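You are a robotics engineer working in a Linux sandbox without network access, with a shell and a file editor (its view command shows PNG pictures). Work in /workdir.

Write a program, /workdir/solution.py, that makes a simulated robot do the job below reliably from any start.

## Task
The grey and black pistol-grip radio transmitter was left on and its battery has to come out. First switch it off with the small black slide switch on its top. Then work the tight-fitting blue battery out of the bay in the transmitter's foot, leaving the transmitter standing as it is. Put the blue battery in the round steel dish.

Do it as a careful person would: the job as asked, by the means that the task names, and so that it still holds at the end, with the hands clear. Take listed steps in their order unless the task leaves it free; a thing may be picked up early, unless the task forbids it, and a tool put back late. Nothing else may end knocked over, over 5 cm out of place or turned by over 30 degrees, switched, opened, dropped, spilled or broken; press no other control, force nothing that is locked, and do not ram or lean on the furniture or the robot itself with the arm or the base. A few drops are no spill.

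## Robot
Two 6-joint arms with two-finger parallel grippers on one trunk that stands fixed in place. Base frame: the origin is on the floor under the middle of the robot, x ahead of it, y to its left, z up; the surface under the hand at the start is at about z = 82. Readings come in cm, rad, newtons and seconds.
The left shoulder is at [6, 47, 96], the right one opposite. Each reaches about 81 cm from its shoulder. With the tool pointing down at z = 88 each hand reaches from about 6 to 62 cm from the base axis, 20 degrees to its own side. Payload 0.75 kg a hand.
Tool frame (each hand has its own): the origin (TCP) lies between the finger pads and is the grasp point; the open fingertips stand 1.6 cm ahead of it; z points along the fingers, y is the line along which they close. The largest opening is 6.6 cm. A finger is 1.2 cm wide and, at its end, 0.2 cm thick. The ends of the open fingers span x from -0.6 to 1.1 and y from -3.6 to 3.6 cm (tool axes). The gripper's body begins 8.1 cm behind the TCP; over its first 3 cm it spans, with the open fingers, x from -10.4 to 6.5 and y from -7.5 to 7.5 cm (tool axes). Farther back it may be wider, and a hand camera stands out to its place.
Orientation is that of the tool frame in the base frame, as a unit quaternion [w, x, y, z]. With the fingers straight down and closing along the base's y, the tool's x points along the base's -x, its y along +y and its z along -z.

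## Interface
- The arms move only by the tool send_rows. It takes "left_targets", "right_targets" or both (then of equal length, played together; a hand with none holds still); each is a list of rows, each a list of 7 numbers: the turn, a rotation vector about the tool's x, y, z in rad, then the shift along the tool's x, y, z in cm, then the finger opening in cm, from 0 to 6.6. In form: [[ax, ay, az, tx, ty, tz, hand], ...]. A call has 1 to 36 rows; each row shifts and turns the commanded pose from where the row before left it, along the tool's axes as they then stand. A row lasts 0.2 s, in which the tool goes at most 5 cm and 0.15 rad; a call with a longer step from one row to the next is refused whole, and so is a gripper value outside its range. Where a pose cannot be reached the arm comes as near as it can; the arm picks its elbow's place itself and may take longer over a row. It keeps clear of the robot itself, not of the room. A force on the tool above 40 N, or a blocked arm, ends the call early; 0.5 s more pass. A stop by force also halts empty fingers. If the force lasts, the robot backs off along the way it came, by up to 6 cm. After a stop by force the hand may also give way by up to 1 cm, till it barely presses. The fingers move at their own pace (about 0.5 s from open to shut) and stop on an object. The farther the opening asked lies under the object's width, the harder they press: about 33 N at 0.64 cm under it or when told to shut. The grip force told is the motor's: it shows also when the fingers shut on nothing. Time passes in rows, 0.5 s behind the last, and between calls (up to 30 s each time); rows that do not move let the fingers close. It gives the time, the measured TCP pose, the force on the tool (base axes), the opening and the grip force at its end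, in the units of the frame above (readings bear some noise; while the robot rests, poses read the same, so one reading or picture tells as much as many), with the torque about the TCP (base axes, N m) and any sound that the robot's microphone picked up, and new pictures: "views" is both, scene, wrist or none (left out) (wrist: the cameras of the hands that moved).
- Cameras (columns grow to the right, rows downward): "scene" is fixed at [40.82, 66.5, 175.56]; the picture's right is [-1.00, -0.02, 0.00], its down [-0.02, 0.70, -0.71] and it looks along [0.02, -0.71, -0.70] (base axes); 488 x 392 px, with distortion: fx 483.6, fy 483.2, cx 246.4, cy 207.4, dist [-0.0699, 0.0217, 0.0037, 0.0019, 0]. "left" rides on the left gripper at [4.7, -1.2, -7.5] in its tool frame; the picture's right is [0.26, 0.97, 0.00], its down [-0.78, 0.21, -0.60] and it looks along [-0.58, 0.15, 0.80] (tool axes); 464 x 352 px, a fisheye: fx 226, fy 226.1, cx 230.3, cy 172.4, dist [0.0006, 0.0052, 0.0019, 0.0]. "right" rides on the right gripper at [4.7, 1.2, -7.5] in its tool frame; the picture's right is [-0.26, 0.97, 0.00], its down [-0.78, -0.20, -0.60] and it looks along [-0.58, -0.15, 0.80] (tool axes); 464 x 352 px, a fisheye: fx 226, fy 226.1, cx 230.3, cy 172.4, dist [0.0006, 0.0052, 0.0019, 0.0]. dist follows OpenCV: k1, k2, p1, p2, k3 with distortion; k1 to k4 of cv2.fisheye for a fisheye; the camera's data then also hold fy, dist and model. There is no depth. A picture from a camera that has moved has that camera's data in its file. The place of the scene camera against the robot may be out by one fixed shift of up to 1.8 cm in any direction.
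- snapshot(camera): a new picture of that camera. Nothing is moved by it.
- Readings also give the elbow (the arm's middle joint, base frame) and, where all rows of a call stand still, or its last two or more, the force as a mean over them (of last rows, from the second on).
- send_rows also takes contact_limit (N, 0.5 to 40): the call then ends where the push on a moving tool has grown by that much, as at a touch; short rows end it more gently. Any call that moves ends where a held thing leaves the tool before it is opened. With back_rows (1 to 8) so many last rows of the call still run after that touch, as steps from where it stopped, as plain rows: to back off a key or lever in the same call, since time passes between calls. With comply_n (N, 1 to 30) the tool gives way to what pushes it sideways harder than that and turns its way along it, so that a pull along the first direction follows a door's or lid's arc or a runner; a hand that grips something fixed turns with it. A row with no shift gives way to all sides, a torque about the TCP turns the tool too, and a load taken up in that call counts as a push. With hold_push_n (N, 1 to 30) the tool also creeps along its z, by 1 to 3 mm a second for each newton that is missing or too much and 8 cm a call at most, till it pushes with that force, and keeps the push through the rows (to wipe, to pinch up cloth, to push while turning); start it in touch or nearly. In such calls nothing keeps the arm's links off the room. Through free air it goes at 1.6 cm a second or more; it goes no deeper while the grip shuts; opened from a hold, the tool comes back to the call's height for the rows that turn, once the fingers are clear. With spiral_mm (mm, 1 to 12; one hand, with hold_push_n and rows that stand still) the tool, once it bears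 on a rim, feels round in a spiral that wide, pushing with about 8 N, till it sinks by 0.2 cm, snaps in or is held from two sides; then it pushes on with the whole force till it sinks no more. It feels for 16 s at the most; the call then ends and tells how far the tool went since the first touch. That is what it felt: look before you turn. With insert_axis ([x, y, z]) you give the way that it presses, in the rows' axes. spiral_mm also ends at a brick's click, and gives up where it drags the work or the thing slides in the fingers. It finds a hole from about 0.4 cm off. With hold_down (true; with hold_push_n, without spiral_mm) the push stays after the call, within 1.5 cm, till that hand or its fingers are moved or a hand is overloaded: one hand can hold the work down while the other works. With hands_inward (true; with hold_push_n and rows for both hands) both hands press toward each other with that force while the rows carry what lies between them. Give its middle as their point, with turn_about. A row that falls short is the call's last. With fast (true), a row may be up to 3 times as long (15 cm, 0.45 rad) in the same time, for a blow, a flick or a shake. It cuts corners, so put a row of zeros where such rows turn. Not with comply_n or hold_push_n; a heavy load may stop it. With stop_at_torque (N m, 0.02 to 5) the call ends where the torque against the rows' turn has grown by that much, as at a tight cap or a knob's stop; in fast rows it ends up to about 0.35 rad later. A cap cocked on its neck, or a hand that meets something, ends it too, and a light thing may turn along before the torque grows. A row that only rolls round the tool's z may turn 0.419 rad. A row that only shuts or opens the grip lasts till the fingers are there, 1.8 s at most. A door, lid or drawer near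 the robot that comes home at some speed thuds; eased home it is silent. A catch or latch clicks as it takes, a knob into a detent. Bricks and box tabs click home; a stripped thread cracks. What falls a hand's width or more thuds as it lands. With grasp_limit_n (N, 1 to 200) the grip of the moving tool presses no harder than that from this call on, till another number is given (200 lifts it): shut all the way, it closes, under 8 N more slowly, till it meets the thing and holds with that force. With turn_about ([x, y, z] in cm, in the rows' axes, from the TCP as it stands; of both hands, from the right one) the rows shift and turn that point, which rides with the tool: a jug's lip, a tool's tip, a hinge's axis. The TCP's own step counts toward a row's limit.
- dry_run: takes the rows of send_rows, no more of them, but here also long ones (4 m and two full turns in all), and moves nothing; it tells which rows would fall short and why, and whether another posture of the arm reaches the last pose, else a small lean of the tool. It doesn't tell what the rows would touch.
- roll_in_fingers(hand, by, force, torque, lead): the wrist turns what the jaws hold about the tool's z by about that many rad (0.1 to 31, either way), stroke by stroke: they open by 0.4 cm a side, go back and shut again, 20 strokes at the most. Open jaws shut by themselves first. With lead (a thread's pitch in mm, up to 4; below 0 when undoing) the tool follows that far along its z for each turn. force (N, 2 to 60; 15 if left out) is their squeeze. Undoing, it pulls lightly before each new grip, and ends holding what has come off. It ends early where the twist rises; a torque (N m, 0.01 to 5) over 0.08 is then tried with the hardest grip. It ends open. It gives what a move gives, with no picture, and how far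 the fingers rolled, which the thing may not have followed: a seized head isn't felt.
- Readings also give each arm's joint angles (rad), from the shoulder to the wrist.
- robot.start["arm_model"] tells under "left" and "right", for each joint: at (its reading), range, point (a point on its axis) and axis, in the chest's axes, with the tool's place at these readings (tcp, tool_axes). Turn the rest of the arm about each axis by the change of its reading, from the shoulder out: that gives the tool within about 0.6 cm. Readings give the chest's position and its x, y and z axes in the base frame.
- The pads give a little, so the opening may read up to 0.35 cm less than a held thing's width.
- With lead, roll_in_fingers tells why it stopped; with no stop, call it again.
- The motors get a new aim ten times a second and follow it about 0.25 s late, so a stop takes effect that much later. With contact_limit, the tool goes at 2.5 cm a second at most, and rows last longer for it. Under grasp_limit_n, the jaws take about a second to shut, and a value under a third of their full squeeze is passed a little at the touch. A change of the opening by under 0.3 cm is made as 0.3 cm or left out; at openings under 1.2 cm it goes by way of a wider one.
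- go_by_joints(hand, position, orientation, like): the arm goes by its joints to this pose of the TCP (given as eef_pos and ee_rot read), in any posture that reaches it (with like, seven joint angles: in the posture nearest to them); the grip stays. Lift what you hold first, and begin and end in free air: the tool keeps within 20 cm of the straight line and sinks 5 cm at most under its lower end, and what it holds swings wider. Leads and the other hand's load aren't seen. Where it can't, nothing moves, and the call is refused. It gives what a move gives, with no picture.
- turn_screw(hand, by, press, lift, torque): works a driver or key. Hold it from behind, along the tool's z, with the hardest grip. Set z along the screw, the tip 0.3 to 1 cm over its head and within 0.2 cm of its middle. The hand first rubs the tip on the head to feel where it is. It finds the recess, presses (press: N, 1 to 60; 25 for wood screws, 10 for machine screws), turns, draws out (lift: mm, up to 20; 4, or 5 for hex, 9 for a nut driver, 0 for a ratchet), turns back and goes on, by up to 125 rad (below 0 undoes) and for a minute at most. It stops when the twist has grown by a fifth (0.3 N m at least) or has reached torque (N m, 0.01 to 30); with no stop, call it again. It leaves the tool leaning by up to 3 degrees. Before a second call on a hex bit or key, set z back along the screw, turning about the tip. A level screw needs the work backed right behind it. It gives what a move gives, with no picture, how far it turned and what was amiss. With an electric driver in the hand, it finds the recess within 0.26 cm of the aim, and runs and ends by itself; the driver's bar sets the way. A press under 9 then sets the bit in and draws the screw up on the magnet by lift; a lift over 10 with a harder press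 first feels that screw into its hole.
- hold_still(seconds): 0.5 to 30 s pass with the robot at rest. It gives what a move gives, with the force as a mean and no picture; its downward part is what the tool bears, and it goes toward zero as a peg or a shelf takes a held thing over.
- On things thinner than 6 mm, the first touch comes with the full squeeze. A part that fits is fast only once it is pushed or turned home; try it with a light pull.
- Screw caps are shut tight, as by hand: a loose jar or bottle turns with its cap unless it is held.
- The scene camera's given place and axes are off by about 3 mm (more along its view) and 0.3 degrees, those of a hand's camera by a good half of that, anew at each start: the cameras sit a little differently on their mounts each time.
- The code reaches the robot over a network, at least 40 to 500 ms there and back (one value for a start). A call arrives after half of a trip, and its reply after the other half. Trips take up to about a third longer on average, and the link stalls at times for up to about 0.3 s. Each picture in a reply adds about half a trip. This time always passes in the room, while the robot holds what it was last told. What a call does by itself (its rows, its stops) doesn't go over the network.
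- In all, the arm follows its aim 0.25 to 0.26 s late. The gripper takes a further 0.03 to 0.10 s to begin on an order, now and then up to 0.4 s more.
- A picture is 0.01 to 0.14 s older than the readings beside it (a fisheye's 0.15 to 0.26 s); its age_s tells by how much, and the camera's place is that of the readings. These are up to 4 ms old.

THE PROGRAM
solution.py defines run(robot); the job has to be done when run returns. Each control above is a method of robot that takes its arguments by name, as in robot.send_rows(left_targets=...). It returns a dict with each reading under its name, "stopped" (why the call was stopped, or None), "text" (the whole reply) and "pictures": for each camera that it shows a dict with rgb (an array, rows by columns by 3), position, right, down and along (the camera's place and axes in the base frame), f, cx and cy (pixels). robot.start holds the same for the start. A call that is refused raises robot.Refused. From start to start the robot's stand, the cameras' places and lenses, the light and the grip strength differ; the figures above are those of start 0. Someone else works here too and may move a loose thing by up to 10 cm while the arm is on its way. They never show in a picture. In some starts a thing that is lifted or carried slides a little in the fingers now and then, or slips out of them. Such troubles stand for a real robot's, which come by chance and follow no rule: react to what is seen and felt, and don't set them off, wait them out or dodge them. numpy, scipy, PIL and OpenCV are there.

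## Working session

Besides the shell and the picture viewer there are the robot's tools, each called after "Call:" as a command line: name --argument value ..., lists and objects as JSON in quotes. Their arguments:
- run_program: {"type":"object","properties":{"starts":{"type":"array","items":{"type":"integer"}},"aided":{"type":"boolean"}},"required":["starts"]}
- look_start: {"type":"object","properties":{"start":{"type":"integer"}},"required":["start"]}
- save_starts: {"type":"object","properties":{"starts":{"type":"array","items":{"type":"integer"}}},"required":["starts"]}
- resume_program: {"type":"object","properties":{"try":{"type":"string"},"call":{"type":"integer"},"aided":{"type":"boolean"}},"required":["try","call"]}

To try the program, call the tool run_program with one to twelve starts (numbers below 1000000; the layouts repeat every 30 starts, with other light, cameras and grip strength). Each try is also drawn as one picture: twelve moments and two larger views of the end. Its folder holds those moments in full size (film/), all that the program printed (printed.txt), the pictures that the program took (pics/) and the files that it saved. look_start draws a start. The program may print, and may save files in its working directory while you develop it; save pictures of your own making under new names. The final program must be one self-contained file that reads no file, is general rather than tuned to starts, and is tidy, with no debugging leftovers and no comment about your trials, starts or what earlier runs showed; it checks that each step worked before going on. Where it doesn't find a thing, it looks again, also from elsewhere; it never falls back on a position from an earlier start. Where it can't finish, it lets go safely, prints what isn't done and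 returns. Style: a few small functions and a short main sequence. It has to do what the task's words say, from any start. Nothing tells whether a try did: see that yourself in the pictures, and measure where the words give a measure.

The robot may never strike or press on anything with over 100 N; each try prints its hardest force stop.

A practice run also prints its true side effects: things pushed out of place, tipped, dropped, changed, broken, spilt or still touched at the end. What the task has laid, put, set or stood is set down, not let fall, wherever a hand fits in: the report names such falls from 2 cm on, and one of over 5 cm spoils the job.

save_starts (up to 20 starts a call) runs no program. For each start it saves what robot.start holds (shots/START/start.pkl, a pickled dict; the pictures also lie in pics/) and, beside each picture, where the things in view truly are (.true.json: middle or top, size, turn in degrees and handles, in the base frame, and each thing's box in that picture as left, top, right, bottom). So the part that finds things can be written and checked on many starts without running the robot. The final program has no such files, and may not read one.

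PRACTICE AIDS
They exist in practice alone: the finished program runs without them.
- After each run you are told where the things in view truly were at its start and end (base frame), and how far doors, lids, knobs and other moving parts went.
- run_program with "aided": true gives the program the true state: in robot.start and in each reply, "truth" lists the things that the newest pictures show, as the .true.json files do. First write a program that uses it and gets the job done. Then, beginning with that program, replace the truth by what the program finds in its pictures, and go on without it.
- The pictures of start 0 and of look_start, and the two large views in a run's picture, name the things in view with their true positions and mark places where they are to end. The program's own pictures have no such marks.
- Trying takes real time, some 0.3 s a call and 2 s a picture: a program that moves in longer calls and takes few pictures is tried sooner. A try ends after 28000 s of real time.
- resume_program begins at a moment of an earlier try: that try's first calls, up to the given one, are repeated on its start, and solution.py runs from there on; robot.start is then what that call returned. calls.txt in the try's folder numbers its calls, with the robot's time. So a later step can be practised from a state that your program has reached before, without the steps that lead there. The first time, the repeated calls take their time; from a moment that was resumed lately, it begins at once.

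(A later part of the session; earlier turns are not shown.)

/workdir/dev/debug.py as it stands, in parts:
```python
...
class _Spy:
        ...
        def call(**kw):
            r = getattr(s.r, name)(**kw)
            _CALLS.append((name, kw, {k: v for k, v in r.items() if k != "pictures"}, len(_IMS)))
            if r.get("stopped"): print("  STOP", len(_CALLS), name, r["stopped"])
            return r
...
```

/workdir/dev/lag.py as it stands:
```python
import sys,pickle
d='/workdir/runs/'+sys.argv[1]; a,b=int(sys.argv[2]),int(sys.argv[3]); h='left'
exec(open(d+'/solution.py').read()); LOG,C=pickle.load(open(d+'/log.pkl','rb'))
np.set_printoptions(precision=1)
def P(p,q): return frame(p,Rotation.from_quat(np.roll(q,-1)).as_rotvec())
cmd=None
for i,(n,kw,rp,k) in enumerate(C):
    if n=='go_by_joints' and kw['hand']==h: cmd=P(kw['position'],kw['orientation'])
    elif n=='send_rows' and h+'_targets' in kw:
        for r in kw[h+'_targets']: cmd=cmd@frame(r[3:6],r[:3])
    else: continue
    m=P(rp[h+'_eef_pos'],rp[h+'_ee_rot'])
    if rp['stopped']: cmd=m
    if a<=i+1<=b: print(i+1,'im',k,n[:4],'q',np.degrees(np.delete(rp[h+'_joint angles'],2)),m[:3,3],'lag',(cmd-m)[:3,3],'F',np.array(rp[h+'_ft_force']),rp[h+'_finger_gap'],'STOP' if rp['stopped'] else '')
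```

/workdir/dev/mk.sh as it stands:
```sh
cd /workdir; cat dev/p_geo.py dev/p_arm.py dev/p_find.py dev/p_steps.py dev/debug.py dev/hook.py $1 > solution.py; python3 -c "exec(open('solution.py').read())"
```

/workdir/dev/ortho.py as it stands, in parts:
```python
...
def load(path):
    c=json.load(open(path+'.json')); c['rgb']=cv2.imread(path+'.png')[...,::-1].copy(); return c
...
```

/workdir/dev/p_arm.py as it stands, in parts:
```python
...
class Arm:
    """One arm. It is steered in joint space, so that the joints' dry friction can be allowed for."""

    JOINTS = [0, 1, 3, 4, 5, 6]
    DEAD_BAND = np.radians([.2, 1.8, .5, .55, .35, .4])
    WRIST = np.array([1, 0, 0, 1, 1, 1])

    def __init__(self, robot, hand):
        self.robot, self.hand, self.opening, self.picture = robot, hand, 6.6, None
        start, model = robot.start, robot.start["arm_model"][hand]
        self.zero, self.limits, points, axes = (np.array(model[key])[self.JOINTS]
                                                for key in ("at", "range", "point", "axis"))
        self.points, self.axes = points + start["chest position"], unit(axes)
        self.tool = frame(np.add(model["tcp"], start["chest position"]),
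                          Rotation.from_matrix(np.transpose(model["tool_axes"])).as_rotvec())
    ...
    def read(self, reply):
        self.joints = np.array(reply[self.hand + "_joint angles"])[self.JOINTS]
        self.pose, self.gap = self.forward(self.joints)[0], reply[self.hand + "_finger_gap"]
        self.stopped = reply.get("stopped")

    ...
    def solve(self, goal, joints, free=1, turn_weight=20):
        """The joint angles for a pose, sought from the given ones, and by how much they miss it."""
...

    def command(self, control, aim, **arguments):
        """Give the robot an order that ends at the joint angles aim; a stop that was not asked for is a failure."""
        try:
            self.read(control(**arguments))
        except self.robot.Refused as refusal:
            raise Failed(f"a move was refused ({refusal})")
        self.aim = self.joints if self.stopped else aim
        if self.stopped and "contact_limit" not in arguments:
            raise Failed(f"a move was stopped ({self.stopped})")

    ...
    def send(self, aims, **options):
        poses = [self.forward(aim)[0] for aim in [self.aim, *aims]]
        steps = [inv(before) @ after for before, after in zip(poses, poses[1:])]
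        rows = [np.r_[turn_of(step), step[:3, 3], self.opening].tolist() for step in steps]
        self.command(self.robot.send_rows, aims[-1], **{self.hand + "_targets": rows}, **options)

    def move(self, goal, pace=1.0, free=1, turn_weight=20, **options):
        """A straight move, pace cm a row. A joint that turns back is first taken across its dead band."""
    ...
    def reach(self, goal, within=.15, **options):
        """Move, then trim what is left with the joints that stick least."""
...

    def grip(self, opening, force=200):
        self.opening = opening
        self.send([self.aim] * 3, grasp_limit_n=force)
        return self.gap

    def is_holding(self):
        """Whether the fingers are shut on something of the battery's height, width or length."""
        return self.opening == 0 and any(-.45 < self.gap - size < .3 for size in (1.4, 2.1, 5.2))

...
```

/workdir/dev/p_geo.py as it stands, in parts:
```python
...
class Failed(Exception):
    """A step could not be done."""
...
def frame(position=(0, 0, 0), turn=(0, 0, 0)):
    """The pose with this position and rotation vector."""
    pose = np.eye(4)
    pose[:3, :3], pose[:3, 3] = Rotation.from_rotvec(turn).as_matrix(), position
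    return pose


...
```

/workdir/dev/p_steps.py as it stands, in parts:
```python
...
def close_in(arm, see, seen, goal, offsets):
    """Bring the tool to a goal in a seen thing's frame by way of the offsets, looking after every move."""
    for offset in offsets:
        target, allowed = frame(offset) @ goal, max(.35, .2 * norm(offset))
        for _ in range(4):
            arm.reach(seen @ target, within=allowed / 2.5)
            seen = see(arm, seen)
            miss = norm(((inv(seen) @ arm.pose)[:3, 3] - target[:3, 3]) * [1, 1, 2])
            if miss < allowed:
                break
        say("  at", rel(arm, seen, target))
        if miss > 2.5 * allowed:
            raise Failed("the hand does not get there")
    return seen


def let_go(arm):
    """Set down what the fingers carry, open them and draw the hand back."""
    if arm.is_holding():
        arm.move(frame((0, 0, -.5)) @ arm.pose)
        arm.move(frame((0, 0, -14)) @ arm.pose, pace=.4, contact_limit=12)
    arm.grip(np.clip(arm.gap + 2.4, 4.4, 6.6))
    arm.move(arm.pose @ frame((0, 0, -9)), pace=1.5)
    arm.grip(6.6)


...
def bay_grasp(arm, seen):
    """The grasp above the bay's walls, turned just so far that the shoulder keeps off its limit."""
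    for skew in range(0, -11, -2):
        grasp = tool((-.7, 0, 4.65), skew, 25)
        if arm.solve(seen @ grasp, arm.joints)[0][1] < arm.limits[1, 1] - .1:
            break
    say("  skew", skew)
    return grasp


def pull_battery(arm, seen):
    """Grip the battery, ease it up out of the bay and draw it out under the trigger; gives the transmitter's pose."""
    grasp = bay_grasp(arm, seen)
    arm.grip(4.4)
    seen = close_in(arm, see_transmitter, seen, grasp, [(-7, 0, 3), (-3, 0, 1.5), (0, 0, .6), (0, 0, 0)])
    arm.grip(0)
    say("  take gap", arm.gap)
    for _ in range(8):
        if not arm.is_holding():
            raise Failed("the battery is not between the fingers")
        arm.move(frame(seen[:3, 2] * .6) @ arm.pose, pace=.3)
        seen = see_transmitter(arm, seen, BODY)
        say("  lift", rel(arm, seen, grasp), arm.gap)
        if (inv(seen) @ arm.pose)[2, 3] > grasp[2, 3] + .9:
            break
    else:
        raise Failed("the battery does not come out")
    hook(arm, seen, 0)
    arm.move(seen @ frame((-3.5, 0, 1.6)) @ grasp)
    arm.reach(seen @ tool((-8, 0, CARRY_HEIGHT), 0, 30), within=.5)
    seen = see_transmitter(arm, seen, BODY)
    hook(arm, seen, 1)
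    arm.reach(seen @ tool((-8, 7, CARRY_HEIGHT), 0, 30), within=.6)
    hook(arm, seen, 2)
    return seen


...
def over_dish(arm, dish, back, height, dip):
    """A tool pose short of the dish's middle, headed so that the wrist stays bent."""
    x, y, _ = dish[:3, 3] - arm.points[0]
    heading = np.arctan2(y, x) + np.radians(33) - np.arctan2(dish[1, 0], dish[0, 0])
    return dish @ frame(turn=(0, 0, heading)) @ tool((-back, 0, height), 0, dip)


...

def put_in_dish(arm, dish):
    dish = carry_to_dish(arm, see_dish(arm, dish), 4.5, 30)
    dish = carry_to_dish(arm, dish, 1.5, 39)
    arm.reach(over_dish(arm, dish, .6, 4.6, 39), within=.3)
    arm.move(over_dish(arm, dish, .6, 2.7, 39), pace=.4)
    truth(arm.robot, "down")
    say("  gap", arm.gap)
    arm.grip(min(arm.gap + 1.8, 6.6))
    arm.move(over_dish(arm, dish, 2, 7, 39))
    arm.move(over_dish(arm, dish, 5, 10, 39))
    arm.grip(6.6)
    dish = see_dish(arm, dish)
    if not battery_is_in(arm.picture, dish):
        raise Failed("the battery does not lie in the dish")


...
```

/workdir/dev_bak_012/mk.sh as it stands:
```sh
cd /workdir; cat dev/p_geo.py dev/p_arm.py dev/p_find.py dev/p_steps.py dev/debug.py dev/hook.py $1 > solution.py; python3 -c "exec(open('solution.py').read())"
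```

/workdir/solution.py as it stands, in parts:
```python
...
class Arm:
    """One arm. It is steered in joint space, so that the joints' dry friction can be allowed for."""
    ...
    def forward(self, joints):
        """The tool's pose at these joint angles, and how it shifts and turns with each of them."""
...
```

```bash
cd /workdir; cp -r dev dev_bak_016; python3 - <<'E'
import re
p='dev/p_arm.py'; s=open(p).read()
s=s.replace('''    WRIST = np.array([1, 0, 0, 1, 1, 1])
''','''    ELBOW = np.array([0, 0, 1, 0, 0, 0])
    WRIST = np.array([1, 0, 0, 1, 1, 1])
''')
s=s.replace('''    def command(self, control, aim, **arguments):
        """Give the robot an order that ends at the joint angles aim; a stop that was not asked for is a failure."""
''','''    def command(self, control, aim, may_stop=False, **arguments):
        """Give the robot an order that ends at the joint angles aim."""
''')
s=s.replace('''        self.aim = self.joints if self.stopped else aim
        if self.stopped and "contact_limit" not in arguments:
''','''        self.aim, self.side = (self.joints, np.zeros(6)) if self.stopped else (aim, self.side)
        if self.stopped and not may_stop:
''')
s=s.replace('''    def grip(self, opening, force=200):
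''','''    def lift(self, shift):
        """A short pull upward at long reach, where the joints' friction alone can read as the force that stops a call.

        The elbow stays still and bears toward stretching, so that its friction offsets the shoulder's.
        """
        if self.side @ self.ELBOW > -1:
            aim = self.aim - self.ELBOW * self.DEAD_BAND * (1 + self.side) / 2
            self.side = np.where(self.ELBOW, -1, self.side)
            self.send([aim], may_stop=True)
        self.move(frame(shift) @ self.pose, pace=.3, free=1 - self.ELBOW, may_stop=True)

    def grip(self, opening, force=200):
''')
open(p,'w').write(s)
p='dev/p_steps.py'; s=open(p).read()
s=s.replace("pace=.4, contact_limit=12)","pace=.4, contact_limit=12, may_stop=True)")
s=s.replace('''    """The grasp above the bay's walls, turned just so far that the shoulder keeps off its limit."""
''','''    """The grasp above the bay's walls, turned just so far that the shoulder is off its limit and the elbow bent."""
''')
s=s.replace('''        if arm.solve(seen @ grasp, arm.joints)[0][1] < arm.limits[1, 1] - .1:
''','''        _, shoulder, elbow = arm.solve(seen @ grasp, arm.joints)[0][:3]
        if shoulder < arm.limits[1, 1] - .1 and elbow > .8:
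''')
s=s.replace('''    for _ in range(8):
        if not arm.is_holding():
            raise Failed("the battery is not between the fingers")
        arm.move(frame(seen[:3, 2] * .6) @ arm.pose, pace=.3)
''','''    for _ in range(10):
        if not arm.is_holding():
            raise Failed("the battery is not between the fingers")
        arm.lift(.6 * seen[:3, 2])
''')
s=s.replace("grasp[2, 3] + .9:","grasp[2, 3] + 1.2:")
s=s.replace('''    arm.move(seen @ frame((-3.5, 0, 1.6)) @ grasp)
''','''    for _ in range(4):
        arm.move(seen @ frame((-3.5, 0, 1.9)) @ grasp, may_stop=True)
        if not arm.stopped:
            break
''')
s=s.replace('''    arm.reach(over_dish(arm, dish, .6, 4.6, 39), within=.3)
    arm.move(over_dish(arm, dish, .6, 2.7, 39), pace=.4)
''','''    arm.reach(over_dish(arm, dish, -.8, 6, 39), within=.4)
    arm.grip(0, force=10)
    arm.move(over_dish(arm, dish, .2, 4.4, 39), pace=.4)
    arm.move(over_dish(arm, dish, 1, 2.7, 39), pace=.4)
''')
s=s.replace('''def put_in_dish(arm, dish):
''','''def put_in_dish(arm, dish):
    """Set the battery down on a backward slant and with a light grip, which lays it flat if it hangs askew."""
''')
open(p,'w').write(s)
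E
diff dev_bak_016/p_steps.py dev/p_steps.py; sh dev/mk.sh
```

```text
101c101
<         arm.move(frame((0, 0, -14)) @ arm.pose, pace=.4, contact_limit=12)
---
>         arm.move(frame((0, 0, -14)) @ arm.pose, pace=.4, contact_limit=12, may_stop=True)
169c169
<     """The grasp above the bay's walls, turned just so far that the shoulder keeps off its limit."""
---
>     """The grasp above the bay's walls, turned just so far that the shoulder is off its limit and the elbow bent."""
172c172,173
<         if arm.solve(seen @ grasp, arm.joints)[0][1] < arm.limits[1, 1] - .1:
---
>         _, shoulder, elbow = arm.solve(seen @ grasp, arm.joints)[0][:3]
>         if shoulder < arm.limits[1, 1] - .1 and elbow > .8:
185c186
<     for _ in range(8):
---
>     for _ in range(10):
188c189
<         arm.move(frame(seen[:3, 2] * .6) @ arm.pose, pace=.3)
---
>         arm.lift(.6 * seen[:3, 2])
191c192
<         if (inv(seen) @ arm.pose)[2, 3] > grasp[2, 3] + .9:
---
>         if (inv(seen) @ arm.pose)[2, 3] > grasp[2, 3] + 1.2:
196c197,200
<     arm.move(seen @ frame((-3.5, 0, 1.6)) @ grasp)
---
>     for _ in range(4):
>         arm.move(seen @ frame((-3.5, 0, 1.9)) @ grasp, may_stop=True)
>         if not arm.stopped:
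>             break
310a315
>     """Set the battery down on a backward slant and with a light grip, which lays it flat if it hangs askew."""
313,314c318,321
<     arm.reach(over_dish(arm, dish, .6, 4.6, 39), within=.3)
<     arm.move(over_dish(arm, dish, .6, 2.7, 39), pace=.4)
---
>     arm.reach(over_dish(arm, dish, -.8, 6, 39), within=.4)
>     arm.grip(0, force=10)
>     arm.move(over_dish(arm, dish, .2, 4.4, 39), pace=.4)
>     arm.move(over_dish(arm, dish, 1, 2.7, 39), pace=.4)
```

Call:
run_program --starts '[105,108,102,100]' --aided true

```text
start 105: the program ran to its end; ended at 163 s after 130 calls; force stops 1, the hardest at 40 N; side effects: none; picture: runs/017_start105/film.png
truly, at the start (base frame, cm): transmitter switch middle [52.7, -5.0, 101.8], slid to 1.2 (shut 0.0, open 1.2); radio transmitter middle [54.9, -5.0, 95.1], turned 0.0 degrees; transmitter battery middle [52.1, -5.0, 85.3], turned 0.0 degrees; steel parts dish middle [52.0, 13.0, 83.2], turned -90.0 degrees; lid middle [67.0, 42.0, 98.3], turned -90.0 degrees; front foam wheel middle [61.6, -42.7, 85.0], turned -57.0 degrees
truly, at the end (base frame, cm): transmitter switch middle [51.5, -4.9, 101.8], slid to -0.0 (shut 0.0, open 1.2); radio transmitter middle [54.9, -4.8, 95.1], turned 1.0 degrees; transmitter battery middle [51.9, 13.1, 83.1], turned -3.0 degrees; steel parts dish middle [52.0, 13.0, 83.2], turned -90.0 degrees; lid middle [67.0, 42.0, 98.3], turned -90.0 degrees; front foam wheel middle [61.6, -42.7, 85.0], turned -57.0 degrees; front left steering knuckle middle [62.4, -42.2, 85.0], turned to -0.0 degrees (shut -18.0, open 18.0)
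truly, parts that move: transmitter switch slides from 0 (shut) to 12 (open) mm: 12 at the start, -0 to 12 on the way, -0 at the end; transmitter steering wheel turns from -35 (shut) to 35 (open) degrees: -0 at the start, -0 to -0 on the way, -0 at the end; front left steering knuckle turns from -18 (shut) to 18 (open) degrees: -0 at the start, -0 to -0 on the way, -0 at the end; transmitter brake trigger turns from 0 (shut) to 22 (open) degrees: -0 at the start, -0 to -0 on the way, -0 at the end; front left suspension arm turns from 0 (shut) to 4 (open) degrees: -0 at the start, -0 to -0 on the way, -0 at the end; front belt pulley turns from 0 (shut) to 360 (open) degrees: 1.4 at the start, 1.4 to 1.4 on the way, 1.4 at the end; front right suspension arm turns from 0 (shut) to 4 (open) degrees: -0 at the start, -0 to -0 on the way, -0 at the end; charger start key slides from 0 (shut) to 2 (open) mm: -0 at the start, -0 to -0 on the way, -0 at the end
  STOP 79 send_rows stopped in row 2 (left hand): the force on the tool passed its limit at 40 N (the readings are from after the stop); the commanded pose is now the measured one
calls 130 time [163.3]

start 108: the program ran to its end; ended at 161 s after 115 calls; force stops 0; side effects: none; picture: runs/017_start108/film.png
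truly, at the start (base frame, cm): transmitter switch middle [52.7, -5.0, 101.8], slid to 1.2 (shut 0.0, open 1.2); radio transmitter middle [54.9, -5.0, 95.1], turned 0.0 degrees; transmitter battery middle [52.1, -5.0, 85.3], turned 0.0 degrees; steel parts dish middle [52.0, 13.0, 83.2], turned -90.0 degrees; lid middle [67.0, 42.0, 98.3], turned -90.0 degrees; front foam wheel middle [61.6, -42.7, 85.0], turned -57.0 degrees
truly, at the end (base frame, cm): transmitter switch middle [51.6, -5.0, 101.8], slid to -0.0 (shut 0.0, open 1.2); radio transmitter middle [55.0, -5.0, 95.1], turned 0.0 degrees; transmitter battery middle [51.7, 13.1, 83.1], turned -4.0 degrees; steel parts dish middle [52.0, 13.0, 83.2], turned -90.0 degrees; lid middle [67.0, 42.0, 98.3], turned -90.0 degrees; front foam wheel middle [61.6, -42.7, 85.0], turned -57.0 degrees; front left steering knuckle middle [62.4, -42.2, 85.0], turned to -0.0 degrees (shut -18.0, open 18.0)
truly, parts that move: transmitter switch slides from 0 (shut) to 12 (open) mm: 12 at the start, -0 to 12 on the way, -0 at the end; transmitter steering wheel turns from -35 (shut) to 35 (open) degrees: -0 at the start, -0 to -0 on the way, -0 at the end; front left steering knuckle turns from -18 (shut) to 18 (open) degrees: -0 at the start, -0 to -0 on the way, -0 at the end; front left suspension arm turns from 0 (shut) to 4 (open) degrees: -0 at the start, -0 to -0 on the way, -0 at the end; front belt pulley turns from 0 (shut) to 360 (open) degrees: 1.4 at the start, 1.4 to 1.4 on the way, 1.4 at the end; front right suspension arm turns from 0 (shut) to 4 (open) degrees: -0 at the start, -0 to -0 on the way, -0 at the end; tank lid turns from 0 (shut) to 85 (open) degrees: -0 at the start, -0 to -0 on the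 way, -0 at the end; transmitter brake trigger turns from 0 (shut) to 22 (open) degrees: -0 at the start, -0 to -0 on the way, -0 at the end
calls 115 time [161.2]

start 102: the program ran to its end; ended at 204 s after 140 calls; force stops 0; side effects: none; picture: runs/017_start102/film.png
truly, at the start (base frame, cm): transmitter switch middle [52.7, -5.0, 101.8], slid to 1.2 (shut 0.0, open 1.2); radio transmitter middle [54.9, -5.0, 95.1], turned 0.0 degrees; transmitter battery middle [52.1, -5.0, 85.3], turned 0.0 degrees; steel parts dish middle [52.0, 13.0, 83.2], turned -90.0 degrees; lid middle [67.0, 42.0, 98.3], turned -90.0 degrees; front foam wheel middle [61.6, -42.7, 85.0], turned -57.0 degrees
truly, at the end (base frame, cm): radio transmitter middle [55.0, -4.9, 95.1], turned 1.0 degrees; transmitter battery middle [51.4, 12.9, 83.1], turned -9.0 degrees; steel parts dish middle [52.0, 13.0, 83.2], turned -90.0 degrees; lid middle [67.0, 42.0, 98.3], turned -90.0 degrees; front foam wheel middle [61.6, -42.7, 85.0], turned -57.0 degrees; front left steering knuckle middle [62.4, -42.2, 85.0], turned to -0.0 degrees (shut -18.0, open 18.0)
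truly, parts that move: transmitter switch slides from 0 (shut) to 12 (open) mm: 12 at the start, -0 to 12 on the way, 0 at the end; transmitter steering wheel turns from -35 (shut) to 35 (open) degrees: -0 at the start, -0 to -0 on the way, 0 at the end; front left suspension arm turns from 0 (shut) to 4 (open) degrees: -0 at the start, -0 to -0 on the way, -0 at the end; front belt pulley turns from 0 (shut) to 360 (open) degrees: 1.4 at the start, 1.4 to 1.4 on the way, 1.4 at the end; front right suspension arm turns from 0 (shut) to 4 (open) degrees: -0 at the start, -0 to -0 on the way, -0 at the end; tank lid turns from 0 (shut) to 85 (open) degrees: -0 at the start, -0 to -0 on the way, -0 at the end; transmitter brake trigger turns from 0 (shut) to 22 (open) degrees: -0 at the start, -0 to -0 on the way, -0 at the end; charger start key slides from 0 (shut) to 2 (open) mm: -0 at the start, -0 to -0 on the way, -0 at the end
calls 140 time [203.5]

start 100: the program ran to its end; ended at 190 s after 135 calls; force stops 0; side effects: none; picture: runs/017_start100/film.png
truly, at the start (base frame, cm): transmitter switch middle [47.7, 0.0, 101.8], slid to 1.2 (shut 0.0, open 1.2); radio transmitter middle [49.9, 0.0, 95.1], turned 0.0 degrees; transmitter battery middle [47.1, 0.0, 85.3], turned 0.0 degrees; steel parts dish middle [47.0, 18.0, 83.2], turned -90.0 degrees; lid middle [62.0, 47.0, 98.3], turned -90.0 degrees; front foam wheel middle [56.6, -37.7, 85.0], turned -57.0 degrees; fuel bottle middle [62.0, 47.0, 90.4], turned -90.0 degrees; exhaust coupler middle [60.5, -43.5, 83.3], turned -90.0 degrees
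truly, at the end (base frame, cm): transmitter switch middle [46.3, 0.0, 101.8], slid to 0.0 (shut 0.0, open 1.2); radio transmitter middle [49.8, 0.0, 95.1], turned 1.0 degrees; transmitter battery middle [46.0, 17.5, 83.1], turned -6.0 degrees; steel parts dish middle [47.0, 18.0, 83.2], turned -90.0 degrees; lid middle [62.0, 47.0, 98.3], turned -90.0 degrees; front foam wheel middle [56.6, -37.7, 85.0], turned -57.0 degrees; fuel bottle middle [62.0, 47.0, 90.4], turned -90.0 degrees; exhaust coupler middle [60.5, -43.5, 83.3], turned -90.0 degrees; front left suspension arm middle [60.2, -36.1, 84.1], turned to -0.0 degrees (shut 0.0, open 4.0); front belt pulley middle [62.1, -41.3, 84.2], turned to 1.4 degrees (shut 0.0, open 360.0); exhaust coupler middle [61.7, -45.0, 83.3], turned -90.0 degrees
truly, parts that move: transmitter switch slides from 0 (shut) to 12 (open) mm: 12 at the start, -0 to 12 on the way, 0 at the end; transmitter steering wheel turns from -35 (shut) to 35 (open) degrees: -0 at the start, -0 to -0 on the way, 0 at the end; transmitter brake trigger turns from 0 (shut) to 22 (open) degrees: -0 at the start, -0 to -0 on the way, -0 at the end; front left suspension arm turns from 0 (shut) to 4 (open) degrees: -0 at the start, -0 to -0 on the way, -0 at the end; front right suspension arm turns from 0 (shut) to 4 (open) degrees: -0 at the start, -0 to -0 on the way, -0 at the end; front belt pulley turns from 0 (shut) to 360 (open) degrees: 1.4 at the start, 1.4 to 1.4 on the way, 1.4 at the end; tank lid turns from 0 (shut) to 85 (open) degrees: -0 at the start, -0 to -0 on the way, -0 at the end; charger start key slides from 0 (shut) to 2 (open) mm: -0 at the start, -0 to -0 on the way, -0 at the end
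calls 135 time [190.1]
```

```bash
cd /workdir; for s in 105 108 102 100; do echo == $s; sed -n '/skew/,$p' runs/017_start$s/detail.txt; done; python3 dev/lag.py 017_start105 68 125
```

```text
== 105
11:f0.74 12:r0.74/1.0   skew -6
13:f0.74/0.4   at [0.19 0.03 0.23] [-1. -0. -0.]
14:f0.66/0.1   at [ 0.23 -0.26  0.01] [ 0. -2.  0.]
15:f0.56/0.2   at [ 0.03 -0.22  0.08] [ 1. -0. -0.]
16:f0.59/0.2 17:f0.56/0.0   at [-0.07 -0.09  0.02] [-1. -1.  0.]
  take gap 2.01
18:f0.70/0.3   lift [-0.12  0.01 -0.14] [-1. -1. -0.] 1.99
19:f0.70/0.2   lift [-0.06  0.01 -0.16] [-1. -0. -0.] 1.99
20:f0.71/0.2   lift [-0.06  0.01 -0.15] [-1.  0. -0.] 1.99
21:f0.69/0.1   lift [-0.04  0.01 -0.15] [-1.  1. -0.] 1.99
22:f0.66/0.2   lift [-0.08  0.   -0.12] [-1.  1. -0.] 1.99
23:f0.60/0.1   lift [-0.05 -0.01  0.12] [-1.  1.  0.] 1.99
24:f0.60/0.3   lift [ 0.17 -0.07  1.37] [-1.  1.  0.] 1.99
25:f0.79/0.5 26:d0.82/0.8 27:d0.86/0.1 28:d0.72/0.3 29:d0.73/0.5   T down  switch[0.0] mitter[[54.9, -4.8, 95.1], 1.0, 0] attery[[51.8, 13.1, 83.7], -3.0, 13]
  gap 2.02
31:d0.77/0.1
== 108
11:f0.70 12:r0.76/1.0   skew -4
13:f0.73/0.2   at [ 0.15 -0.07 -0.41] [ 0. -0. -0.]
14:f0.65/0.2   at [ 0.1  -0.08 -0.13] [ 1. -1. -0.]
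15:f0.58/0.1   at [ 0.11 -0.   -0.14] [1. 0. 0.]
16:f0.56/0.1   at [-0.06 -0.03 -0.13] [-0.  1.  0.]
  take gap 2.03
17:f0.68/0.1   lift [ 0.02  0.01 -0.21] [ 0.  2. -0.] 2.03
18:f0.64/0.2   lift [0.21 0.13 0.53] [-1.  3.  0.] 2.0
19:f0.63/0.1   lift [0.18 0.1  1.18] [-0.  2.  0.] 2.0
20:f0.60/0.1   lift [0.19 0.11 1.6 ] [-1.  2.  0.] 2.0
21:f0.78/0.3 22:d0.82/0.6 23:d0.89/0.2 24:d0.69/0.2 25:d0.78/0.2   T down  switch[-0.0] mitter[[55.0, -5.0, 95.1], 0.0, 0] attery[[51.7, 13.2, 83.2], -4.0, 3]
  gap 2.03
27:d0.78/0.2
== 102
13:f0.80 14:r0.70/1.6   skew -4
15:f0.73/0.5   at [-0.2  -0.25 -0.33] [-0. -1.  0.]
16:f0.68/0.4 17:f0.66/0.1 18:f0.66/0.0   at [-0.13 -0.1   0.07] [0. 0. 0.]
19:f0.61/0.1   at [-0.18 -0.1  -0.07] [-0. -1.  0.]
20:f0.56/0.2   at [-0.11 -0.07  0.15] [0. 2. 0.]
  take gap 2.0
21:f0.62/0.2   lift [-0.02 -0.03  0.07] [ 1.  2. -0.] 2.0
22:f0.58/0.1   lift [ 0.01 -0.04  0.11] [ 1.  3. -1.] 2.0
23:f0.53/0.2   lift [ 0.06 -0.02  0.33] [ 1.  4. -0.] 2.0
24:f0.55/0.3   lift [0.45 0.16 1.92] [0. 3. 0.] 2.0
25:f0.75/0.6 26:d0.83/0.6 27:d0.87/1.1 28:d0.63/5.1 29:d0.61/4.2 30:d0.73/0.2 31:d0.74/0.3   T down  mitter[[55.0, -4.9, 95.1], 1.0, 0] attery[[51.4, 12.9, 83.1], -9.0, 0]
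  gap 2.0
33:d0.81/0.2
== 100
13:f0.66 14:r0.73/1.6   skew 0
15:f0.71/0.7   at [-0.36 -0.1  -0.59] [-0. -1.  1.]
16:f0.66/0.5 17:f0.65/0.1   at [0.11 0.11 0.01] [-0. -2. -0.]
18:f0.58/0.2 19:f0.60/0.0   at [-0.04  0.04 -0.13] [-0.  1. -0.]
20:f0.58/0.4 21:f0.59/0.2 22:f0.57/0.1   at [ 0.04 -0.06  0.09] [-0. -1. -0.]
  take gap 1.98
23:f0.73/0.4   lift [ 0.28 -0.04 -0.05] [-0. -2.  0.] 1.98
24:f0.72/0.1   lift [ 0.28 -0.04 -0.05] [-0. -2.  0.] 1.98
25:f0.57/0.3   lift [0.44 0.05 1.  ] [ 0. -1. -0.] 1.98
26:f0.53/0.2   lift [0.57 0.09 1.99] [ 0. -1. -0.] 1.98
27:f0.73/0.3 28:d0.90/0.3 29:d0.92/0.7 30:d0.83/0.8 31:d0.83/0.0 32:d0.84/0.6   T down  switch[0.0] mitter[[49.7, 0.0, 95.1], 1.0, 0] attery[[46.1, 17.7, 83.4], -6.0, 6]
  gap 2.05
34:d0.88/0.5
68 im 17 send q [ 62.8  62.   46.9 -76.4  52.9  99.7] [50.8 -6.2 87.7] lag [ 0.1 -0.2  1.1] F [-5.4 13.6  4.4] 4.39 
71 im 18 send q [ 62.7  62.   46.8 -76.3  53.1  99.8] [50.9 -6.2 87.6] lag [ 0.  -0.2  1.1] F [-11.2  22.1   5. ] 2.01 
72 im 18 send q [ 62.7  62.1  46.9 -76.6  53.1 100.3] [50.9 -6.2 87.7] lag [ 0.1 -0.4  1.4] F [ 2.4 -6.9  1.5] 1.99 
73 im 18 send q [ 62.7  61.9  47.  -76.   53.   99.9] [50.9 -6.1 87.7] lag [ 0.1 -0.5  4. ] F [ 13.1 -21.2  -9.9] 1.99 
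76 im 19 send q [ 62.7  61.7  47.1 -75.7  53.   99.6] [50.9 -6.1 87.7] lag [ 0.1 -0.5  4.6] F [ 17.3 -27.2 -13.5] 1.99 
79 im 20 send q [ 62.7  61.5  47.2 -75.2  53.   99.1] [50.8 -6.  87.8] lag [0. 0. 0.] F [-5.5 11.2  0. ] 1.99 STOP
82 im 21 send q [ 62.6  61.5  47.1 -75.1  53.   99.1] [50.8 -6.  87.7] lag [ 0.  -0.1  0.2] F [-5.9 11.1  0.2] 1.99 
83 im 21 send q [ 62.6  61.5  47.1 -74.7  53.   98.8] [50.8 -6.  87.7] lag [ 0.  -0.1  1.8] F [  8.8 -13.4  -8.9] 1.99 
86 im 22 send q [ 62.6  61.3  47.1 -74.   53.1  98.2] [50.8 -5.9 87.7] lag [ 0.  -0.2  2.4] F [ 6.1 -8.3 -9.9] 1.99 
89 im 23 send q [ 62.5  61.2  47.1 -73.4  53.3  97.4] [50.8 -5.9 87.8] lag [ 0.  -0.2  2.9] F [ 13.1 -22.2 -13.4] 1.99 
92 im 24 send q [ 62.6  60.2  46.9 -73.5  53.8  96.6] [50.8 -6.  89. ] lag [-0.  -0.1  2.3] F [ 13.3 -23.2 -10.2] 1.99 
95 im 25 send q [ 65.9  54.8  58.2 -78.6  54.7 105.2] [47.1 -5.8 89.3] lag [-0.1 -0.2  2.1] F [ 11.9 -24.6  -8.9] 1.99 
96 im 25 send q [ 69.8  54.2  55.2 -69.   63.  102.1] [43.2 -6.  89.7] lag [-0.1 -0.1 -0.2] F [-6.4 20.7  0.5] 1.99 
97 im 25 send q [ 69.6  54.2  54.9 -67.3  62.2 101.2] [43.1 -6.2 89.4] lag [ 0.2  0.1 -0.4] F [ 0.4 -6.3  0.9] 1.99 
100 im 26 send q [ 66.2  41.2  81.  -75.8  55.6 113.9] [43.7  1.3 89.3] lag [ 0.1 -0.   1.3] F [  7.5 -19.8  -7.4] 1.99 
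103 im 27 send q [ 60.1  32.6  97.6 -87.7  45.8 122.5] [45.5  7.  89.3] lag [0.1 0.  1.2] F [  7.3 -15.   -9.1] 1.99 
106 im 28 send q [ 54.4  28.2 106.3 -97.   41.3 129.8] [47.2 11.8 89.2] lag [-0.   0.1  0.9] F [  8.9 -15.4  -8.9] 1.98 
109 im 29 send q [ 50.1  28.8  98.1 -77.1  34.3 106.6] [49.9 11.6 89.5] lag [ 0.3  0.1 -0.9] F [-11.6  10.    2.7] 1.98 
110 im 29 send q [ 49.   28.9  97.9 -76.2  32.5 105.1] [50.4 11.8 89.3] lag [ 0.2 -0.  -0.8] F [-9.3  8.4  2.8] 1.98 
113 im 30 send q [ 47.3  32.4  93.6 -74.8  32.8 102.6] [52.5 11.9 88.4] lag [ 0.2  0.1 -0.8] F [-12.3  12.7   1.9] 1.98 
114 im 30 send q [ 47.3  32.4  93.5 -75.   32.8 102.6] [52.6 11.9 88.4] lag [ 0.1  0.1 -0.8] F [-5.7  5.5  4.1] 2.02 
115 im 30 send q [ 48.   33.1  95.6 -79.8  32.8 109. ] [51.9 12.  87.1] lag [-0.3  0.1 -1.2] F [ 1.8 -1.2  4.8] 2.02 
116 im 30 send q [ 48.9  34.3  97.1 -84.2  33.2 114.7] [51.1 11.8 85.7] lag [-0.5  0.2 -1.6] F [ 4.  -1.   6.8] 2.02 
118 im 31 send q [ 48.9  34.3  97.2 -85.1  33.2 115.8] [51.1 11.8 85.8] lag [-0.5  0.3 -1.7] F [ 4.2 -3.6  0.8] 3.83 
119 im 31 send q [ 50.1  28.8  99.4 -75.7  34.4 105.6] [49.3 12.2 88.5] lag [-0.  -0.1  1. ] F [ 10.4 -11.8  -9. ] 3.83 
120 im 31 send q [ 52.8  21.6 103.2 -72.4  37.5 103.4] [46.8 12.5 92.5] lag [-0.1 -0.   0.8] F [ 11.3 -12.6  -5.8] 3.83 
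121 im 31 send q [ 52.9  21.6 103.2 -72.1  37.6 103.3] [46.6 12.5 92.5] lag [-0.  -0.   0.8] F [ 9.1 -9.9 -7. ] 6.6 
124 im 32 send q [ 57.2   6.8  97.7 -53.5  50.6  80.1] [ 42.7  13.  105.5] lag [-0.1 -0.1  1.2] F [ 2.4 -1.6 -8.3] 6.6 
125 im 32 go_b q [  0.1 -17.7  91.5  -0.1 108.6  -0.2] [ 30.5  47.  114.8] lag [-0.5  0.   1. ] F [ 2.9 -1.5 -8. ] 6.6 
```

```bash
cd /workdir; cat > dev/tau.py <<'E'
import sys,pickle
d='/workdir/runs/'+sys.argv[1]; a,b=int(sys.argv[2]),int(sys.argv[3]); h='left'
exec(open('/workdir/solution.py').read()); LOG,C=pickle.load(open(d+'/log.pkl','rb'))
import glob
st=pickle.load(open(sorted(glob.glob('/workdir/shots/*/start.pkl'))[0],'rb'))
class R: start=st
Arm.measure_mount=lambda s,x:None
arm=Arm(R,h)
np.set_printoptions(precision=1)
def P(p,q): return frame(p,Rotation.from_quat(np.roll(q,-1)).as_rotvec())
cmd=None
for i,(n,kw,rp,k) in enumerate(C):
    if n=='go_by_joints' and kw['hand']==h: cmd=P(kw['position'],kw['orientation'])
    elif n=='send_rows' and h+'_targets' in kw:
        for r in kw[h+'_targets']: cmd=cmd@frame(r[3:6],r[:3])
    elif n!='hold_still': continue
    m=P(rp[h+'_eef_pos'],rp[h+'_ee_rot'])
    if rp['stopped']: cmd=m
    if a<=i+1<=b:
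        q=np.delete(rp[h+'_joint angles'],2); p,J=arm.forward(q)
        aim=arm.solve(p@inv(m)@cmd,q)[0]
        J=J.copy(); J[:3]/=100
        tau=-J.T@np.r_[rp[h+'_ft_force'],rp[h+'_torque']]
        print(i+1,n[:4],'q',np.degrees(q),'e',np.array2string(np.degrees(aim-q),precision=2),'tau',tau,'F',np.array(rp[h+'_ft_force']),'STOP' if rp['stopped'] else '')
E
ls shots | head -3; python3 dev/tau.py 017_start105 55 97
```

```text
0
1
10
55 send q [ 65.   56.1  55.2 -76.1  53.  102.8] e [-0.19 -0.4  -0.82 -0.36 -0.1  -0.27] tau [ 3.7  1.5 -2.7 -0.7 -4.2 -0.1] F [-10.4  21.1   4.9] 
56 send q [ 64.9  56.3  54.8 -77.5  52.9 103. ] e [-0.12 -0.69 -0.3  -0.73  0.09  0.23] tau [ 3.   1.6 -2.5 -0.8 -3.5 -0.1] F [-10.7  21.4   4.8] 
57 hold q [ 64.9  56.4  54.7 -77.6  52.9 103. ] e [-0.11 -0.7  -0.25 -0.63  0.07  0.21] tau [ 3.5  1.6 -2.3 -0.7 -3.3 -0.1] F [-9.  20.3  4.5] 
59 send q [ 62.4  59.9  48.3 -73.6  51.9  97.3] e [-0.3  -0.23 -1.09  0.06 -0.3  -0.41] tau [ 3.8  0.6 -3.2 -0.6 -4.7  0.1] F [-13.1  23.3   4.1] 
60 send q [ 62.1  60.   48.1 -73.5  50.5  97.3] e [-0.35 -0.41 -0.87  0.2  -0.3  -0.47] tau [ 2.6  1.6 -1.6 -0.3 -3.3 -0. ] F [-9.5 16.1  4.5] 
61 hold q [ 62.1  60.   48.1 -73.5  50.5  97.3] e [-0.35 -0.45 -0.79  0.16 -0.31 -0.42] tau [ 2.5  1.4 -1.5 -0.3 -3.1 -0. ] F [-8.8 15.2  4.2] 
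63 send q [ 62.1  60.9  47.5 -73.2  51.4  97.2] e [ 0.05 -0.25 -0.94 -0.22  0.39 -0.09] tau [ 4.2  1.3 -2.7 -0.4 -4.1  0.1] F [-12.   24.5   5. ] 
64 hold q [ 62.1  60.9  47.4 -73.2  51.5  97.2] e [ 0.07 -0.17 -1.09 -0.14  0.53 -0.25] tau [ 3.7  1.3 -2.5 -0.4 -3.8  0. ] F [-11.6  22.7   4.8] 
66 send q [ 62.4  61.7  47.1 -74.8  52.4  98.5] e [ 0.13 -0.59  0.07 -1.01  0.13  0.58] tau [ 3.2  2.6 -0.9 -0.2 -2.9 -0.1] F [-8.1 17.6  6.1] 
67 send q [ 62.7  62.   47.  -75.3  52.9  98.7] e [ 0.11 -0.7  -0.05 -1.03  0.07  0.7 ] tau [ 2.7  2.2 -0.4 -0.1 -2.1 -0.1] F [-4.9 12.6  4.8] 
68 send q [ 62.8  62.   46.9 -76.4  52.9  99.7] e [ 0.08 -0.75  0.03 -0.96  0.05  0.49] tau [ 2.9  1.8 -0.7 -0.2 -2.2 -0.1] F [-5.4 13.6  4.4] 
69 hold q [ 62.8  62.   46.9 -76.4  52.9  99.7] e [ 0.06 -0.79  0.05 -0.84  0.02  0.4 ] tau [ 3.6  2.  -0.9 -0.2 -2.7 -0.1] F [-6.2 15.8  5. ] 
71 send q [ 62.7  62.   46.8 -76.3  53.1  99.8] e [ 0.1  -0.81  0.06 -0.84 -0.07  0.22] tau [ 3.7  1.4 -2.2 -0.5 -3.8  0. ] F [-11.2  22.1   5. ] 
72 send q [ 62.7  62.1  46.9 -76.6  53.1 100.3] e [ 0.1  -0.9  -0.18 -0.98 -0.24  0.24] tau [-1.3  1.5  1.7  0.3  0.8 -0.1] F [ 2.4 -6.9  1.5] 
73 send q [ 62.7  61.9  47.  -76.   53.   99.9] e [ 0.15 -3.14 -0.37 -0.26  0.06 -0.73] tau [-2.1 -4.6  0.5 -0.1  3.5 -0.1] F [ 13.1 -21.2  -9.9] 
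74 hold q [ 62.7  61.8  47.  -76.   53.   99.9] e [ 0.15 -3.12 -0.36 -0.27  0.06 -0.7 ] tau [-3.2 -4.7  1.1  0.   4.5 -0.1] F [ 15.4 -26.3 -10.7] 
76 send q [ 62.7  61.7  47.1 -75.7  53.   99.6] e [ 0.2  -3.47 -0.71  0.07  0.42 -1.36] tau [-2.7 -6.3  0.5 -0.2  4.9 -0.2] F [ 17.3 -27.2 -13.5] 
77 hold q [ 62.6  61.7  47.2 -75.6  53.   99.5] e [ 0.21 -3.53 -0.48 -0.27  0.31 -0.95] tau [-3.3 -5.   1.2  0.1  4.9 -0.1] F [ 16.4 -27.2 -11.5] 
79 send q [ 62.7  61.5  47.2 -75.2  53.   99.1] e [0. 0. 0. 0. 0. 0.] tau [ 2.2 -1.  -2.1 -0.5 -2.2  0. ] F [-5.5 11.2  0. ] STOP
80 hold q [ 62.7  61.5  47.2 -75.2  53.   99.1] e [-0.01 -0.04  0.06 -0.02 -0.07 -0.07] tau [ 1.9 -0.1 -1.7 -0.3 -2.   0.1] F [-5.7 11.1  1.3] 
82 send q [ 62.6  61.5  47.1 -75.1  53.   99.1] e [ 0.   -0.05 -0.16 -0.03 -0.07 -0.05] tau [ 1.7 -0.8 -2.  -0.5 -1.8  0. ] F [-5.9 11.1  0.2] 
83 send q [ 62.6  61.5  47.1 -74.7  53.   98.8] e [ 0.05 -1.6   0.05  0.17  0.2  -0.56] tau [-1.2 -4.5 -0.5 -0.3  2.4 -0.1] F [  8.8 -13.4  -8.9] 
84 hold q [ 62.6  61.4  47.1 -74.5  53.1  98.7] e [ 0.07 -1.52 -0.02  0.05  0.24 -0.48] tau [-1.8 -4.3 -0.3 -0.3  2.6 -0.1] F [  8.2 -13.9  -8.5] 
86 send q [ 62.6  61.3  47.1 -74.   53.1  98.2] e [ 0.11 -1.98 -0.1   0.13  0.47 -0.78] tau [-0.6 -5.5 -1.7 -0.8  1.8 -0.2] F [ 6.1 -8.3 -9.9] 
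87 hold q [ 62.5  61.3  47.1 -73.8  53.2  97.9] e [ 0.13 -1.96  0.05 -0.32  0.38 -0.33] tau [-0.2 -5.8 -1.8 -0.8  1.9 -0.1] F [  7.3  -8.8 -10.4] 
89 send q [ 62.5  61.2  47.1 -73.4  53.3  97.4] e [ 0.16 -2.38 -0.1  -0.11  0.6  -0.73] tau [-3.2 -6.6 -0.3 -0.6  4.5 -0.1] F [ 13.1 -22.2 -13.4] 
90 hold q [ 62.6  61.1  46.9 -73.4  53.7  97. ] e [ 0.1  -2.24 -0.03 -0.2   0.18 -0.35] tau [-0.3 -5.4 -2.2 -1.1  1.5 -0.1] F [ 4.4 -5.1 -8.9] 
92 send q [ 62.6  60.2  46.9 -73.5  53.8  96.6] e [ 0.05 -2.15  0.25  0.29  0.19 -0.47] tau [-3.7 -4.9  0.7 -0.3  4.8 -0.1] F [ 13.3 -23.2 -10.2] 
93 hold q [ 62.7  60.2  47.  -73.5  53.8  96.6] e [ 0.06 -2.09  0.2   0.28  0.19 -0.45] tau [-3.2 -3.8  1.1 -0.   4.5 -0. ] F [ 13.  -21.7  -8.4] 
95 send q [ 65.9  54.8  58.2 -78.6  54.7 105.2] e [ 0.17 -1.97  0.3  -0.1   0.14  0.05] tau [-4.1 -3.9  2.   0.3  5.  -0. ] F [ 11.9 -24.6  -8.9] 
96 send q [ 69.8  54.2  55.2 -69.   63.  102.1] e [ 0.1   0.2  -0.18  0.43 -0.03 -0.16] tau [ 4.  -0.9 -3.8 -1.  -3.6  0. ] F [-6.4 20.7  0.5] 
97 send q [ 69.6  54.2  54.9 -67.3  62.2 101.2] e [-0.29  0.15  0.2   0.48 -0.43 -0.31] tau [-1.8  0.9  1.4  0.5  0.8 -0. ] F [ 0.4 -6.3  0.9] 
```

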